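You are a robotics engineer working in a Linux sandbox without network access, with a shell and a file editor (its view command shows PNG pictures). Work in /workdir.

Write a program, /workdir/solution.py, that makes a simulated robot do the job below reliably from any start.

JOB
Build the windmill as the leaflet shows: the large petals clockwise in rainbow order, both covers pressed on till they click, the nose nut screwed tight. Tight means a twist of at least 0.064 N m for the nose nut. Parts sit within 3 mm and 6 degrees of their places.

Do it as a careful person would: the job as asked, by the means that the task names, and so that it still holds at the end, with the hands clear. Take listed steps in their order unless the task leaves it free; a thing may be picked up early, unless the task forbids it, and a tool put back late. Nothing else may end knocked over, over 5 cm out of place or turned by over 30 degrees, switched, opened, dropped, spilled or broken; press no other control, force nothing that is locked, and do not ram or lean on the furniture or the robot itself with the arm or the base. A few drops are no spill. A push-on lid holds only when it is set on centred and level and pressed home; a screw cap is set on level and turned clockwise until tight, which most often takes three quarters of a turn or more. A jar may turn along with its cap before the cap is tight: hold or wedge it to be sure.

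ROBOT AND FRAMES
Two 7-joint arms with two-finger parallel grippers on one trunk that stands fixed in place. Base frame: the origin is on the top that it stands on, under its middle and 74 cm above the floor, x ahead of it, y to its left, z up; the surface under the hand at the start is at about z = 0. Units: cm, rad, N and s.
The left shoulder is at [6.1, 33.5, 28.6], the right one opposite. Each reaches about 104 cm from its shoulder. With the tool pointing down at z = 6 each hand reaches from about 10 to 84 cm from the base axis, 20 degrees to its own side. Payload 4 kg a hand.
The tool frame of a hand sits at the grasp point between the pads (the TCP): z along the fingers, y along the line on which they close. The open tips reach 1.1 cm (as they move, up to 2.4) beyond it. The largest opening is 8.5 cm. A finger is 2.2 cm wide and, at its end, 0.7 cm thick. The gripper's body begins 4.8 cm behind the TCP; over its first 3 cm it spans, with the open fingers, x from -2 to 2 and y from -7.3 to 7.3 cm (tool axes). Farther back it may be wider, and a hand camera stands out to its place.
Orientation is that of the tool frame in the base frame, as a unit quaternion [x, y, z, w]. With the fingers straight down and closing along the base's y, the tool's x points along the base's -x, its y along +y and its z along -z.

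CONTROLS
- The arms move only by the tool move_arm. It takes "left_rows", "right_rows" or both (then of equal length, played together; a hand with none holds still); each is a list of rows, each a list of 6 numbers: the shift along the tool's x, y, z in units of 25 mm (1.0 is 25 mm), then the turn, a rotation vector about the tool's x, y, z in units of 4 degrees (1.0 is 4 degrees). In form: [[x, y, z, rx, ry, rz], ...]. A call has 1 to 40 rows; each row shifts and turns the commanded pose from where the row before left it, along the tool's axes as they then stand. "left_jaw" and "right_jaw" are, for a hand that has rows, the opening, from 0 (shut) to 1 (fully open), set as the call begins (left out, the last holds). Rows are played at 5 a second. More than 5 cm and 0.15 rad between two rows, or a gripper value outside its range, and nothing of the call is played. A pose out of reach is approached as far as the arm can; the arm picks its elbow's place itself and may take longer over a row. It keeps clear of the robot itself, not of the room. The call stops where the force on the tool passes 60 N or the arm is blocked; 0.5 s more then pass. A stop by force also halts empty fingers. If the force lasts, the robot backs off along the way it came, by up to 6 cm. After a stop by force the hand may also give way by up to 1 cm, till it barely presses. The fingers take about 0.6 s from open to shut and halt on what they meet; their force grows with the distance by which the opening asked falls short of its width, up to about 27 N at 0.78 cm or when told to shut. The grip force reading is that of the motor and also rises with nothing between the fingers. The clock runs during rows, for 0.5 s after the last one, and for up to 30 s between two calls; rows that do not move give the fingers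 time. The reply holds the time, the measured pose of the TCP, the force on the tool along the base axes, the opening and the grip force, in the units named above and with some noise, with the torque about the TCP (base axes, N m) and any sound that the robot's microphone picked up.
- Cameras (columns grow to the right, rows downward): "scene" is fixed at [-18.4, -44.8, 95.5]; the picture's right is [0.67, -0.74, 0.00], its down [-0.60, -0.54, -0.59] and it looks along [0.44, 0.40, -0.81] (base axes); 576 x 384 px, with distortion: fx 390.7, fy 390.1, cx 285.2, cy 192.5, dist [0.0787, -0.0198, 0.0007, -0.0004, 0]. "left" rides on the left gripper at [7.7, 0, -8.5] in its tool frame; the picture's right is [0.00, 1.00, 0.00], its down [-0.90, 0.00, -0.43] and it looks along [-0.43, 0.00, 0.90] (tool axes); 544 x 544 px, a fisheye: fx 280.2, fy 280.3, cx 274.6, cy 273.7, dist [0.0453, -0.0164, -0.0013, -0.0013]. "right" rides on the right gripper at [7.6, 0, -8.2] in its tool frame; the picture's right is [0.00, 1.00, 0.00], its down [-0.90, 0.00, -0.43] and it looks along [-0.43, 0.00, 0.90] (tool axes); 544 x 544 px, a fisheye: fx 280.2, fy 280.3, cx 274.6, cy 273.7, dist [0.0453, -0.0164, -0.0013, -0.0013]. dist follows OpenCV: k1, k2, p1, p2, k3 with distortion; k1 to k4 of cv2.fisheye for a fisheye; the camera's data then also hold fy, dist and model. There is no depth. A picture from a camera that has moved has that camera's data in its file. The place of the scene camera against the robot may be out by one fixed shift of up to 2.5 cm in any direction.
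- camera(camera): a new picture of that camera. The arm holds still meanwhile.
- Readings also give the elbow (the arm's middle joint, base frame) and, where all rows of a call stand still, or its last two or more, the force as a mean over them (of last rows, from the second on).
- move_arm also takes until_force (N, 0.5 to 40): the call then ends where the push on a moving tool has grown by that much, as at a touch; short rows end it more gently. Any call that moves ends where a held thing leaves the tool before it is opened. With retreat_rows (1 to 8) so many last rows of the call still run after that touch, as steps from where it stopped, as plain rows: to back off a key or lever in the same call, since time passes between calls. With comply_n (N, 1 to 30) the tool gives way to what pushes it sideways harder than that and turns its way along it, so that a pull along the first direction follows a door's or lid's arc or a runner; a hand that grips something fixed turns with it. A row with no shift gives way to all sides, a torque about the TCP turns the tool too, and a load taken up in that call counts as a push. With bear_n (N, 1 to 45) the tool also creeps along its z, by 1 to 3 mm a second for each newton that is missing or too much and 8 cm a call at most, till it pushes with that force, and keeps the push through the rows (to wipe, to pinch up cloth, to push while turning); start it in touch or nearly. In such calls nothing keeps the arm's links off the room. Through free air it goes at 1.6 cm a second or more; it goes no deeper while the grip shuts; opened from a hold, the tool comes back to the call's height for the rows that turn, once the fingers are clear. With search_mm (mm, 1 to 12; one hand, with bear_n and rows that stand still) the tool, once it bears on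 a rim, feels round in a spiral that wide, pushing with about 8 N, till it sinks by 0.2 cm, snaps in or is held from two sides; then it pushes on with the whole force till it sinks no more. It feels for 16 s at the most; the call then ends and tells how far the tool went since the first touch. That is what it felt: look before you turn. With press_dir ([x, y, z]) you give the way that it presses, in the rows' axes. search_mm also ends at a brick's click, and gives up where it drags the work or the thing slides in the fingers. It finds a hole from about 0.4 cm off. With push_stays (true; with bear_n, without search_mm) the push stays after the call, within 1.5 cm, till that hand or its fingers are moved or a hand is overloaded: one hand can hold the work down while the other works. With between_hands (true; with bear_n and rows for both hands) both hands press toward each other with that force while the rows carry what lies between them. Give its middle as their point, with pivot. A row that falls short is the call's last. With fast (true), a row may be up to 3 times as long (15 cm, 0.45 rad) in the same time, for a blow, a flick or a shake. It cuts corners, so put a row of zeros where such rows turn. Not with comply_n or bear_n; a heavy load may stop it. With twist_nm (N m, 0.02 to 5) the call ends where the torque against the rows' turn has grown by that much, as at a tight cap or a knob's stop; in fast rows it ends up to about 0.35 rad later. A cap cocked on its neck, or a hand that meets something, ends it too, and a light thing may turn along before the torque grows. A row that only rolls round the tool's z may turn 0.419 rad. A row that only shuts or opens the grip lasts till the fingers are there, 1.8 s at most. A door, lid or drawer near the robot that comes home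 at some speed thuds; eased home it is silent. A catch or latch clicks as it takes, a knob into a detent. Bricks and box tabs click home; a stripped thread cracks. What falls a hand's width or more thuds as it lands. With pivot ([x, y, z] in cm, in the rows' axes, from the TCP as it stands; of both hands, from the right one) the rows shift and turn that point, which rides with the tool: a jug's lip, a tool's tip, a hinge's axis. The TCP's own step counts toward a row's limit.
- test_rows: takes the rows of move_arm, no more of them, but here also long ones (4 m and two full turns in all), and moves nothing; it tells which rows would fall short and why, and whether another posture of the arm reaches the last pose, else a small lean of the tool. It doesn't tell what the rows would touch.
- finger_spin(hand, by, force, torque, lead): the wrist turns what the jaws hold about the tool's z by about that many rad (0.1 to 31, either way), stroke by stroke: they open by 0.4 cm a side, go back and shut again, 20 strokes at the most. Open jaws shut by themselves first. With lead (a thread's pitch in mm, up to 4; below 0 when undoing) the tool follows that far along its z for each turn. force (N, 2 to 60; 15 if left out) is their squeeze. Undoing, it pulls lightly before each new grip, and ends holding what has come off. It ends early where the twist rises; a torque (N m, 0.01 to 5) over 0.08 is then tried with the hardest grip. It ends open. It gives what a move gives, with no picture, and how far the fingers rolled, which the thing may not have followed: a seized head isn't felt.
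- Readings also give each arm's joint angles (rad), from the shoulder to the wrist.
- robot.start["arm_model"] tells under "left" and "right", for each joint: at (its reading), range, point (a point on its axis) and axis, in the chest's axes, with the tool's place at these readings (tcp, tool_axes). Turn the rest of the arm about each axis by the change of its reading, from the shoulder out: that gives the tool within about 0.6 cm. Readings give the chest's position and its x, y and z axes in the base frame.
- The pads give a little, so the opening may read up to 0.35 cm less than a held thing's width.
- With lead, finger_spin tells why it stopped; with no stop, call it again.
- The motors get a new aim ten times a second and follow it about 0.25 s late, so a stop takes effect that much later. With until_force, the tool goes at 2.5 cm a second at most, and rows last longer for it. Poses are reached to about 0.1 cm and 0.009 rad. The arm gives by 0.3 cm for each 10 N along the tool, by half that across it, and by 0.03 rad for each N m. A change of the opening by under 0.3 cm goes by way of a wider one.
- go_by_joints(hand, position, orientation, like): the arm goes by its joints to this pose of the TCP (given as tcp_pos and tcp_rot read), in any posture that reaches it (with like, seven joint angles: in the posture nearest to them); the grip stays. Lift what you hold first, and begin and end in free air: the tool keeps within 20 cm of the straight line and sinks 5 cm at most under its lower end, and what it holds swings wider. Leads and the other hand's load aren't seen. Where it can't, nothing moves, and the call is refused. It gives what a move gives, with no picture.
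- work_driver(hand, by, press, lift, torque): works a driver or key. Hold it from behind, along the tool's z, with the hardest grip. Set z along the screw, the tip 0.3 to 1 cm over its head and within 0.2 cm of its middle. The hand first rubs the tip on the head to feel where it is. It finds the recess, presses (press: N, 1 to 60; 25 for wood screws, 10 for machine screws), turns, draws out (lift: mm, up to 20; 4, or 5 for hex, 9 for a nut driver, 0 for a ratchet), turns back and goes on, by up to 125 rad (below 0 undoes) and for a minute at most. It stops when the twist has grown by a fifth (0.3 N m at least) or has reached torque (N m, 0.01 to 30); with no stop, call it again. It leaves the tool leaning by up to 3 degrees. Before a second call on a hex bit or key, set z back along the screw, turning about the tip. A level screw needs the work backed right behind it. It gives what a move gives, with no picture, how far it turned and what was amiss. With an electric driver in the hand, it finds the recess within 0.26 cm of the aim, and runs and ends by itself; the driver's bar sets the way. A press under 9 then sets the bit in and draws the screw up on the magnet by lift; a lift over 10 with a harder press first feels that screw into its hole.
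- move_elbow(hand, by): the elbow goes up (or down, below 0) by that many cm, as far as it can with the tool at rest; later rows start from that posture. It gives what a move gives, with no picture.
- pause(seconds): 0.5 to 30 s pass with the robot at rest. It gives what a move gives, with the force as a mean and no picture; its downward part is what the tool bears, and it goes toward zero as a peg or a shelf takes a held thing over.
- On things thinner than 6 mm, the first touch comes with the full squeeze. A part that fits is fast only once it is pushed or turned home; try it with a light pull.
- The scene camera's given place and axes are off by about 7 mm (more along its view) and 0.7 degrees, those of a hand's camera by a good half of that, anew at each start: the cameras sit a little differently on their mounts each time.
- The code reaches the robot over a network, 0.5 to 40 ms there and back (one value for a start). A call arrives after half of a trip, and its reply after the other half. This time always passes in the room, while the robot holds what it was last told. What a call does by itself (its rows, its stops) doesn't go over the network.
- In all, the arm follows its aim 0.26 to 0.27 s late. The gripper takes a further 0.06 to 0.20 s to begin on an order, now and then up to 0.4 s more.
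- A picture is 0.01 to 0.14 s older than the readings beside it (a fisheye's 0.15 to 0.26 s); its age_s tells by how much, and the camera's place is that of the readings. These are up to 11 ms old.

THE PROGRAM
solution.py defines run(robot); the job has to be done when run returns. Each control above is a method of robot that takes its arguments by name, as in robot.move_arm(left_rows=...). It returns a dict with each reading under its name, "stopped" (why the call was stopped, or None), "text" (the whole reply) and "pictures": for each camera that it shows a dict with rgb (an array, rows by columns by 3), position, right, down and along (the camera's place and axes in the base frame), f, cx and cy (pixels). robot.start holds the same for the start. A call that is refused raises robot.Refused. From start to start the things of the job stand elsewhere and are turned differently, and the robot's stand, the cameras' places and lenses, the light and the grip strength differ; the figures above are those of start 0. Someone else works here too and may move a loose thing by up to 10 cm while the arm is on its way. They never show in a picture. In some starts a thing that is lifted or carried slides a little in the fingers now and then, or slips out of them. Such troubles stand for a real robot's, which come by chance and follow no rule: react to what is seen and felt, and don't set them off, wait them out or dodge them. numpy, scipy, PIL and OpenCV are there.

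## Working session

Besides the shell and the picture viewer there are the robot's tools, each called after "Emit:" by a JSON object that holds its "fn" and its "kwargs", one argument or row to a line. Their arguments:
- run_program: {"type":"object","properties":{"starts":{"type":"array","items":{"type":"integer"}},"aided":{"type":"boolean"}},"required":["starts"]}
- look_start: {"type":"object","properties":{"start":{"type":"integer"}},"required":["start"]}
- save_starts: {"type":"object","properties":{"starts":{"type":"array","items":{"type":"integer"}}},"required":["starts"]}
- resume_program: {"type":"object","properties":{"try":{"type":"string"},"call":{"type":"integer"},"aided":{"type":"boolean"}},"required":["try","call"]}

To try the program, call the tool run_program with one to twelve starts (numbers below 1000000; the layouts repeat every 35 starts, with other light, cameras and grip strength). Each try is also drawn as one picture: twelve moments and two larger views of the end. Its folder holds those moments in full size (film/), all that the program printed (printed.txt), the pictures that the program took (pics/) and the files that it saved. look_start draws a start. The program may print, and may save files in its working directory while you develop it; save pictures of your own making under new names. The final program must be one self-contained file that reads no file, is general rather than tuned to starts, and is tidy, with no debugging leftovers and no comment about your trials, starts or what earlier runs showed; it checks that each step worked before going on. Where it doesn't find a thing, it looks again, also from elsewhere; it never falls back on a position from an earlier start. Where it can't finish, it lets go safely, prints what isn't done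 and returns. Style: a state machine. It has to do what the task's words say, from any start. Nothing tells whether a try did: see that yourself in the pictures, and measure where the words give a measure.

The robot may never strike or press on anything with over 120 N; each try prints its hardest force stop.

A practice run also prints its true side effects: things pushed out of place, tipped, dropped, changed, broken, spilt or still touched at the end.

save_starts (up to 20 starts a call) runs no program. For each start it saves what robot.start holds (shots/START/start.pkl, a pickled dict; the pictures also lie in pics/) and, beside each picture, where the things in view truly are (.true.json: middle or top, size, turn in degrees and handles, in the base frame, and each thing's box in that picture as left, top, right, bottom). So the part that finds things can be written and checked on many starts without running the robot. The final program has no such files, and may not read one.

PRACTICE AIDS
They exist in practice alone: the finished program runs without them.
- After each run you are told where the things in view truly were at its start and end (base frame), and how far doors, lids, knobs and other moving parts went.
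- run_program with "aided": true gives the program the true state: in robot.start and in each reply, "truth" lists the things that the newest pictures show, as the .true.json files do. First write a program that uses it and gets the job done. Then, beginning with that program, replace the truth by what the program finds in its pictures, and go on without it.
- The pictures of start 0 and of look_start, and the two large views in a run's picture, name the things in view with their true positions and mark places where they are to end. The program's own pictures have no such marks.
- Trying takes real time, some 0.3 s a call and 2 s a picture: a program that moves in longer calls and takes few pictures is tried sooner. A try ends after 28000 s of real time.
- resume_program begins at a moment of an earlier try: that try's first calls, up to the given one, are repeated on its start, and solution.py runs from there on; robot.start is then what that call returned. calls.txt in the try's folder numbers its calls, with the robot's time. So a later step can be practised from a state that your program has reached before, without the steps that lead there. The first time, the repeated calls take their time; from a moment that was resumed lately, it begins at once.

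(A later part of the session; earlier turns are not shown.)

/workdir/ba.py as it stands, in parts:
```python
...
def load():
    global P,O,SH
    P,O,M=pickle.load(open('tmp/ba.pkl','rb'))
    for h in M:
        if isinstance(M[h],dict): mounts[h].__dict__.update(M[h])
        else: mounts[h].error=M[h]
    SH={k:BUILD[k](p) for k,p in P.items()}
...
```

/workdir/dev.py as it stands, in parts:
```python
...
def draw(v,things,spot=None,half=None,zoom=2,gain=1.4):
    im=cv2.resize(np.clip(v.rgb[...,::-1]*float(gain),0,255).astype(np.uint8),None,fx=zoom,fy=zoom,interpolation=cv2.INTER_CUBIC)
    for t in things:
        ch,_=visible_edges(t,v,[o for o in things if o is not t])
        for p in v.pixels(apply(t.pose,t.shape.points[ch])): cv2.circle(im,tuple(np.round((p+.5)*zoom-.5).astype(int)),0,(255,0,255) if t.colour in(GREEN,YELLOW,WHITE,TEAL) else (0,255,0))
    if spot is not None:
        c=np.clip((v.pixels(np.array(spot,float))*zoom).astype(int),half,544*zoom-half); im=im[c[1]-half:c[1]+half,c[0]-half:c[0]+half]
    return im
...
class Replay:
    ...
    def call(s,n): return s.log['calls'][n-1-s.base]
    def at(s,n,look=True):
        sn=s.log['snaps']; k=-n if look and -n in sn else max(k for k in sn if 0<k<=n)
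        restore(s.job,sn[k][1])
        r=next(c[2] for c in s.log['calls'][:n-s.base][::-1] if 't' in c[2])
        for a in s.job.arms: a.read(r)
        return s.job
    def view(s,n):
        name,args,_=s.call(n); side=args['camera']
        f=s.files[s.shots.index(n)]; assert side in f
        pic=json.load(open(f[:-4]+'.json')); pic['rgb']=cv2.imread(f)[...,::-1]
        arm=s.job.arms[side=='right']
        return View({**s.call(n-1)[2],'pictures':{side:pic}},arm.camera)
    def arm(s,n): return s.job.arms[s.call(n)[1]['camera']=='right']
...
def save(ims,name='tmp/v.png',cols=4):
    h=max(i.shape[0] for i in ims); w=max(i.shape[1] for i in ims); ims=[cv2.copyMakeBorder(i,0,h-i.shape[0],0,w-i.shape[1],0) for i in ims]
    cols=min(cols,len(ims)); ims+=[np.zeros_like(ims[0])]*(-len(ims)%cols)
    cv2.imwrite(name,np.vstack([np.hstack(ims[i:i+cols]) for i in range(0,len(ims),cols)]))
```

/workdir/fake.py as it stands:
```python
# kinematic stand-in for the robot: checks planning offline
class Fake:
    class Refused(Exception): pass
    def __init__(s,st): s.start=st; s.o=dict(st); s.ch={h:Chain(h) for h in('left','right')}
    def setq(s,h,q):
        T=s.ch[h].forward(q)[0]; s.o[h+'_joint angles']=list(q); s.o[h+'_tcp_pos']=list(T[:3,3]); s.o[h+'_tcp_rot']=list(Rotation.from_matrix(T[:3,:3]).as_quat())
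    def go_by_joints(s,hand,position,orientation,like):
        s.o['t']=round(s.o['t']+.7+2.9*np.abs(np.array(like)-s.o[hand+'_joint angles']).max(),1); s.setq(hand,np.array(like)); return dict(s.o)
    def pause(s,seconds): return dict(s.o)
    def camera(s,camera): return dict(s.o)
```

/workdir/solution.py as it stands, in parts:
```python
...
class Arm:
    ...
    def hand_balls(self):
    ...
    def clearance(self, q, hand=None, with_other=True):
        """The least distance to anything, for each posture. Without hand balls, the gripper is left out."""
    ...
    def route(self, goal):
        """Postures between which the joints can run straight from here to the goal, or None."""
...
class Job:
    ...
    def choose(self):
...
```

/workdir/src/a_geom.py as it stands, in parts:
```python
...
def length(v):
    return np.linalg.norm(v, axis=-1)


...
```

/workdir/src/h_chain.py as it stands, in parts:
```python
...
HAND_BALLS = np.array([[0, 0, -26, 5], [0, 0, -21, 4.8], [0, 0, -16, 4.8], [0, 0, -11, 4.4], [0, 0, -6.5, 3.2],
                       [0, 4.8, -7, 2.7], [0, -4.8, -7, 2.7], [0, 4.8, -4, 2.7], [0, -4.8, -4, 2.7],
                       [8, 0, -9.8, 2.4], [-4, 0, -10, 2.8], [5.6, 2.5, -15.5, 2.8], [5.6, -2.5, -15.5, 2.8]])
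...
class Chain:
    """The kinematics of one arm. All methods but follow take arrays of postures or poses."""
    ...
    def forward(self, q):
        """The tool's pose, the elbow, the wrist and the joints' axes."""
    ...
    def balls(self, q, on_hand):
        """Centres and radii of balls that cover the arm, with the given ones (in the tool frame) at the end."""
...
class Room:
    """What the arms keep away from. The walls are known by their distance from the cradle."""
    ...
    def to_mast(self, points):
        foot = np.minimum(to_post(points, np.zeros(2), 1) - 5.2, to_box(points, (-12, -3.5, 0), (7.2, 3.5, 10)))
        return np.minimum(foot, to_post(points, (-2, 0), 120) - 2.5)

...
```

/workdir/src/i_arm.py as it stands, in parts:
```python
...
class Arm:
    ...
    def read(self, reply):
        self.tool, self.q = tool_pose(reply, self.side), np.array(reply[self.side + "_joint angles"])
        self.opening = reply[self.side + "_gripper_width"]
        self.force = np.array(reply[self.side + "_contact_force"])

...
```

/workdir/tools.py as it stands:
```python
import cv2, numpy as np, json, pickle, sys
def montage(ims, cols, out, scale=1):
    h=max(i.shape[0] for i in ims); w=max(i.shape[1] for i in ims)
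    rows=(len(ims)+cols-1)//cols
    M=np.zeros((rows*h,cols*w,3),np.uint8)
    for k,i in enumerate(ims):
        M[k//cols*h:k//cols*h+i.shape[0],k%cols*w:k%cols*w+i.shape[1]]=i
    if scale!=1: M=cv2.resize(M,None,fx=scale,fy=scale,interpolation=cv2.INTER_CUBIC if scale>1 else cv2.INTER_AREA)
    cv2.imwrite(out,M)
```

```bash
cd /workdir && ls runs/012_start8 && head -c 1500 runs/012_start8/calls.txt; grep -h "stopped\|heard" runs/01[0-3]*/notes.txt | grep -v "gate\|down" | cut -c1-200 | sort | uniq | head -20; cat > tmp/a.py <<'E'
exec(open('dev.py').read())
R=Replay('012_start8')
ims=[]
for n in [n for n in R.shots if 75<n<95]:
    job=R.at(n); v=R.view(n); b=job.bench
    print(n,[p.name for p in b.parts if p.pose is None])
    ims.append(draw(v,[p for p in b.parts if p.pose is not None],zoom=1,gain=1.1))
save(ims)
a=[p.middle for p in R.at(74,False).bench.parts]; c=[p.middle for p in R.at(94,False).bench.parts]
for p,x,y in zip(R.bench.parts,a,c):
    if length(x-y)>.05: print(p.name,x,y)
E
python3 tmp/a.py
```

```text
calls.txt
film
film.png
log.pkl
notes.txt
pics
printed.txt
solution.py
1 8.7 s go_by_joints
2 16.7 s go_by_joints
3 24.1 s go_by_joints
4 25.1 s pause
5 25.1 s camera
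6 27.9 s go_by_joints
7 28.9 s pause
8 28.9 s camera
9 32.9 s go_by_joints
10 33.9 s pause
11 33.9 s camera
12 37.4 s go_by_joints
13 38.4 s pause
14 38.4 s camera
15 45.3 s go_by_joints
16 46.3 s pause
17 46.3 s camera
18 48.7 s go_by_joints
19 50.8 s go_by_joints
20 59.1 s go_by_joints
21 66.5 s go_by_joints
22 67.5 s pause
23 67.5 s camera
24 70.3 s go_by_joints
25 71.3 s pause
26 71.3 s camera
27 74.8 s go_by_joints
28 75.8 s pause
29 75.9 s camera
30 79.0 s go_by_joints
31 80.0 s pause
32 80.0 s camera
33 85.7 s go_by_joints
34 86.7 s pause
35 86.8 s camera
36 118.9 s go_by_joints
37 120.8 s go_by_joints
38 122.5 s move_arm
39 124.6 s go_by_joints
40 126.9 s go_by_joints
41 128.4 s go_by_joints
42 129.4 s pause
43 129.4 s camera
44 132.1 s move_arm
45 133.1 s pause
46 133.1 s camera
47 134.1 s move_arm
48 135.6 s move_arm
49 136.3 s move_arm
50 137.1 s move_arm
51 137.8 s move_arm
52 139.3 s move_arm
53 141.1 s move_arm
54 142.1 s pause
55 142.1 s camera
56 145.2 s go_by_joints
57 146.9 s go_by_joints
58 149.4 s move_arm
59 150.4 s pause
60 150.4 s camera
61 151.9 s move_arm
62 152.6 s move_arm
63 153.3 s move_arm
64 154.1 s move_arm
65 155.8 s move_arm
66 156.6 s move_arm
67 157.3 s move_arm
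68 159.0 s move_arm
69 164.0 s move_arm
70 165.8 s move_arm
71 167.2 s move_arm
72 168.9 s move_arm
73 169.9 s pause
74 169.9 s camera
75 176.7 s go_by_joints
76 179.4 s go_by_joints
77 1[387 681] press None [ 0.018 0.071 -0.082 -0.003 -0.001 -0.002] [-6.1 1.3 25.3] ['heard: snap']
[634 1137] press None [ 0.146 0.118 0.068 0.007 -0.003 0.002] [-3.4 -2.1 18. ] ['heard: snap']
[728 1412] ! finger_spin the twist at the wrist rose to the torque asked for ['fingers rolled: 0.035', 'strokes: 2', 'stopped: the twist at the wrist rose to the torque asked for']
[728 1412] spin the twist at the wrist rose to the torque asked for [ 0.088 0.212 16.72 ] [-0.02 -0.004 -1. ] [ 1.4 0.9 -0.3] 3.93 ['fingers rolled: 0.035', 'strokes: 2', 'stopped: the twist at the wr
81 []
84 []
91 ['large hub']
94 ['large hub']
large hub [20.805 37.441  2.025] [20.331 43.551  2.025]
```

View /workdir/tmp/v.png

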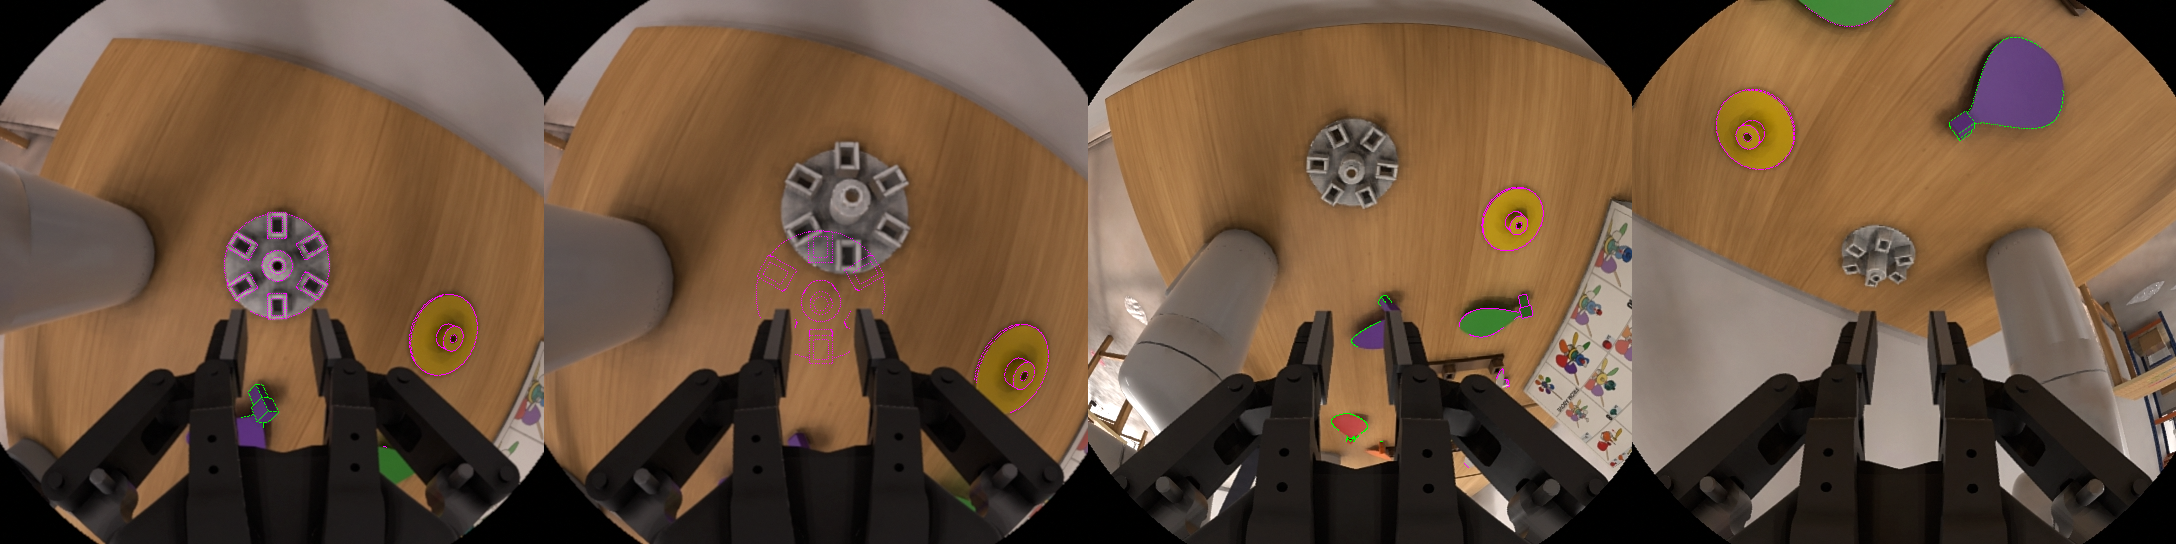

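```bash
cd /workdir && grep -h "refused\|meet the robot\|out of reach" runs/01[0-3]*/notes.txt runs/009*/notes.txt | cut -c1-220 | sort | uniq | head -20; cat > tmp/a.py <<'E'
exec(open('dev.py').read())
c=Chain('left'); r=Room()
for q in ([1.567,0.141,-0.239,1.197,0.916,1.702,-1.4],[1.85,0.283,-0.361,1.191,0.659,1.763,-1.162],[2.134,0.425,-0.483,1.185,0.403,1.824,-0.924]):
    q=np.array(q); ce,ra=c.balls(q,HAND_BALLS); d=r.to_mast(ce)-ra; k=d.argmin(); print(k,ce[k],d[k],c.forward(q)[0][:3,3],c.forward(q)[1],c.forward(q)[2])
R=Replay('012_start1'); print(R.call(211)[2]['text'])
E
python3 tmp/a.py
```

```text
[168 337] refused right [1.391 0.658 0.141 1.234 0.25 1.243 2.061] [ 1.005 1.182 0.01 0.622 -0.685 1.415 0.465] go_by_joints was refused: it found no way there; nothing moved
[210 392] refused left [ 1.567 0.141 -0.239 1.197 0.916 1.702 -1.4 ] [ 1.85 0.283 -0.361 1.191 0.659 1.763 -1.162] go_by_joints was refused: it found no way there; nothing moved
[210 392] refused left [ 1.567 0.141 -0.239 1.197 0.916 1.702 -1.4 ] [ 2.134 0.425 -0.483 1.185 0.403 1.824 -0.924] go_by_joints was refused: it found no way there; nothing moved
[211 402] ! move_arm None ["left hand out of reach, approached as far as the arm can: row 13 (row 13: the arm would meet the robot's body; short by 1.3 cm and 0.035 rad)"]
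[322 577] refused right [ 0.524 0.649 0.187 2.004 -2.58 0.305 -1.557] [ 0.846 0.767 0.093 1.406 -1.223 0.951 -0.393] go_by_joints was refused: it found no way there; nothing moved
[322 578] TROUBLE go_by_joints was refused: it found no way there; nothing moved
[324 587] refused right [ 0.833 0.77 0.068 1.403 -1.204 0.941 -0.403] [ 1.168 0.885 -0.002 0.808 0.134 1.597 0.77 ] go_by_joints was refused: it found no way there; nothing moved
[325 581] TROUBLE go_by_joints was refused: it found no way there; nothing moved
[328 583] TROUBLE go_by_joints was refused: it found no way there; nothing moved
[331 586] TROUBLE go_by_joints was refused: it found no way there; nothing moved
[540 952] refused left [ 0.674 0.625 0.073 0.913 -0.305 1.203 0.764] [ 0.718 0.901 0. 1.238 -0.719 0.772 -1.802] go_by_joints was refused: it found no way there; nothing moved
9 [-0.856 -2.399 77.653] -5.242497473419512 [22.09  -8.301 57.739] [ 6.58  27.239 70.264] [-0.856 -2.399 77.653]
16 [-0.112 -5.716 53.586] 0.8194678055524607 [ -0.298 -10.267  46.424] [ 3.38  21.753 69.049] [-15.17   -3.366  72.675]
5 [-7.984 14.984 67.092] 8.634187128578581 [-19.735   0.769  37.966] [-2.6   18.231 67.039] [-29.518   1.994  67.303]
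t: 401.5
left_tcp_pos: [7.18, -10.86, 49.91]
left_tcp_rot: [0.887, -0.325, 0.328, 0.015]
left_contact_force: [-0.2, 0.2, -0.1]
left_torque: [-0.01, -0.01, 0.0]
left_gripper_width: 2.2
left_grasp_force: 0.1
left_joint angles: [2.875, 0.463, 1.531, 1.241, 0.101, 1.511, -0.721]
left_elbow: [-12.21, 26.77, 66.02]
left hand out of reach, approached as far as the arm can: row 13 (row 13: the arm would meet the robot's body; short by 1.3 cm and 0.035 rad)
right_tcp_pos: [43.1, -32.9, 82.79]
right_tcp_rot: [0.354, 0.734, 0.25, 0.524]
right_contact_force: [0.6, 1.3, 0.5]
right_torque: [-0.04, -0.03, 0.01]
right_gripper_width: 1.8
right_grasp_force: 0.0
right_joint angles: [0.056, -0.298, 0.014, 0.997, 0.049, 1.206, 2.218]
right_elbow: [-6.76, -34.12, 69.06]
left joints allow a turn about the tool's z of: [0.0, -0.524]
chest position: [-0.0, 0.01, 28.58]
chest axes: [[1.0, 0.0, 0.0], [0.0, 1.0, 0.0], [0.0, 0.0, 1.0]]
head pan, tilt: [-0.04, 1.108]
```

View /workdir/runs/012_start1/film.png

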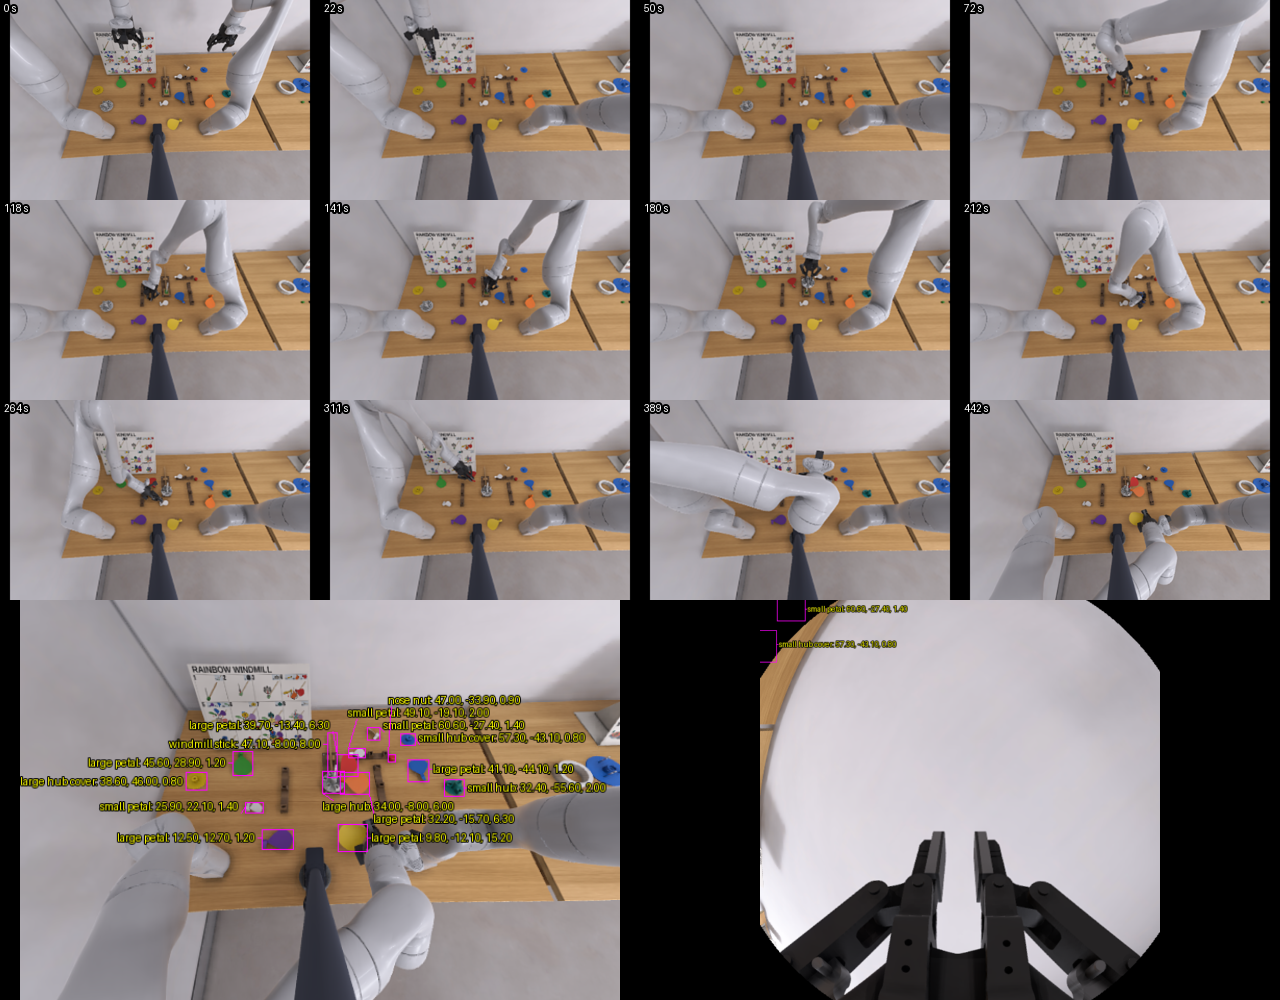

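```bash
cd /workdir && cat > tmp/a.py <<'E'
exec(open('dev.py').read())
def note(*a): print(*a)
R=Replay('012_start1')
for n in range(206,216):
    c=R.call(n); print(n,c[0],np.array(c[1].get('like',[])),c[2].get('left_joint angles'),c[2].get('left_tcp_pos'))
job=R.at(209,False); job.choose(); arm=job.arm; arm.opening=arm.grip.opening
r=arm.route(job.reach.q); print(arm.q); print(np.array(r))
for a,b in zip([arm.q]+r,r): print(arm.clearance(np.linspace(a,b,40),arm.hand_balls()).min())
# how far do arrivals differ from the plan?
for run in ('012_start1','012_start4','012_start8','011_start16','013_start16'):
    L=Replay(run).log
    d=np.array([np.abs(np.array(c[1]['like'])-c[2][c[1]['hand']+'_joint angles']).max() for c in L['calls'] if c[0]=='go_by_joints']); print(run,len(d),np.sort(d)[-6:])
E
python3 tmp/a.py; diff <(sed -n '/^class Room/,/^class Trouble/p' runs/012_start1/solution.py) <(sed -n '/^class Room/,/^class Trouble/p' solution.py)
```

```text
206 pause [] [1.6, 0.611, -0.075, 2.122, 1.405, 0.918, -2.639] [25.79, -9.28, 14.42]
207 camera [] None None
208 move_arm [] [1.518, 0.223, -0.168, 1.857, 1.014, 1.168, -1.934] [25.72, -9.26, 34.52]
209 move_arm [] [1.581, 0.183, -0.213, 1.796, 0.96, 1.304, -1.906] [22.0, -8.42, 37.73]
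210 move_arm [] [1.567, 0.141, -0.239, 1.197, 0.916, 1.702, -1.4] [22.03, -8.33, 57.68]
211 move_arm [] [2.875, 0.463, 1.531, 1.241, 0.101, 1.511, -0.721] [7.18, -10.86, 49.91]
212 go_by_joints [ 2.134  0.425 -0.483  1.185  0.403  1.824 -0.924] [2.147, 0.424, -0.461, 1.182, 0.396, 1.826, -0.922] [-19.75, 0.81, 38.0]
213 go_by_joints [ 2.36   0.861  0.509  1.713  0.495  0.863 -1.127] [2.354, 0.86, 0.497, 1.71, 0.506, 0.871, -1.138] [4.48, -15.32, 9.69]
214 pause [] [2.354, 0.86, 0.496, 1.71, 0.508, 0.871, -1.138] [4.48, -15.32, 9.68]
215 camera [] None None
CHOOSE yellow petal  left cost 4.8 w 1.17 dir [ 0.21 -0.    0.98]
[ 1.581  0.183 -0.213  1.796  0.96   1.304 -1.906]
NoneTraceback (most recent call last):
  File "/workdir/tmp/a.py", line 8, in <module>
    for a,b in zip([arm.q]+r,r): print(arm.clearance(np.linspace(a,b,40),arm.hand_balls()).min())
                   ~~~~~~~^~
TypeError: can only concatenate list (not "NoneType") to list
```

```bash
cd /workdir && grep -h " shut " runs/0*/notes.txt | awk '{print $6,$4}' | sort -n | awk '{a[$1]=a[$1]" "$2} END{for(k in a) print k":"a[k]}' | cut -c1-400; cat > tmp/a.py <<'E'
import pickle,glob,numpy as np
for f in sorted(glob.glob('runs/01*/log.pkl')):
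    L=pickle.load(open(f,'rb'))
    w=[c[2][s+'_gripper_width'] for c in L['calls'] if 't' in c[2] for s in('left','right')]
    w=np.array([x for x in w if x<0.4]); 
    if len(w): print(f,len(w),np.percentile(w,[0,5,50,95,100]))
E
python3 tmp/a.py; grep -h "hold" runs/01[1-3]*/notes.txt | grep -v hidden | sed 's/[][]/ /g' | awk '{print $4,$5,$6,$7,$11}' | sort -k2 -n | head -24 | paste - - -
```

```text
2.36: 2.21 2.28 2.31 2.32 2.36 2.39
1.2: 0.01 1.2 1.2 1.24
1.13: 1.19 1.19 1.25 1.25 1.28 1.3 1.3 1.3 1.33 1.33
2.2: 2.09 2.09 2.1 2.11 2.12 2.12 2.13 2.14 2.18 2.19 2.19
1.8: 1.68 1.7 1.73 1.76 1.76 1.78 1.79 1.79 1.79
1.17: 1.18 1.18 1.18 1.18 1.19 1.2 1.2 1.2 1.2 1.21 1.21 1.21 1.21 1.22 1.22 1.22 1.24 1.24 1.25 1.27 1.27 1.27 1.3
0.2: 0.13 0.15 0.15 0.16 0.16 0.16 0.17 0.17
2.6: 2.52 2.53 2.62
1.56: 1.58 1.59 1.59 1.59 1.6 1.62 1.62 1.62
runs/010_start8/log.pkl 61 [0.01 0.16 0.16 0.16 0.16]
runs/011_start16/log.pkl 49 [0.13 0.13 0.15 0.15 0.19]
runs/012_start1/log.pkl 7 [0.17 0.17 0.17 0.17 0.17]
runs/012_start4/log.pkl 14 [0.16  0.16  0.16  0.174 0.2  ]
runs/012_start8/log.pkl 9 [0.16 0.16 0.16 0.16 0.16]
runs/013_start16/log.pkl 19 [0.17  0.17  0.17  0.171 0.18 ]
97 0.39 0.56 -0.009 -0.043	172 0.42 0.44 0.012 0.002	97 0.51 0.5 -0.031 0.014
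36 0.53 0.54 -0.006 -0.04	107 0.54 0.71 0.011 0.018	131 0.6 0.64 -0.035 0.025
134 0.61 0.73 0.038 0.023	171 0.62 0.77 0.046 -0.011	38 0.62 0.62 -0.012 -0.04
33 0.63 0.71 -0.036 -0.014	412 0.64 0.67 -0. -0.001	134 0.65 0.76 0.026 0.031
238 0.65 0.7 -0.151 -0.022	246 0.65 0.65 0.046 -0.008	422 0.65 0.68 -0.042 -0.017
166 0.67 0.71 -0.02 0.012	418 0.67 0.72 -0.007 -0.017	421 0.67 0.67 -0.003 0.002
95 0.67 0.72 -0.004 0.004	29 0.68 0.75 0.008 0.02	415 0.68 0.69 -0.001 0.004
170 0.69 0.74 -0.012 -0.06	244 0.69 0.72 -0.09 -0.024	131 0.7 0.77 0.039 0.038
```

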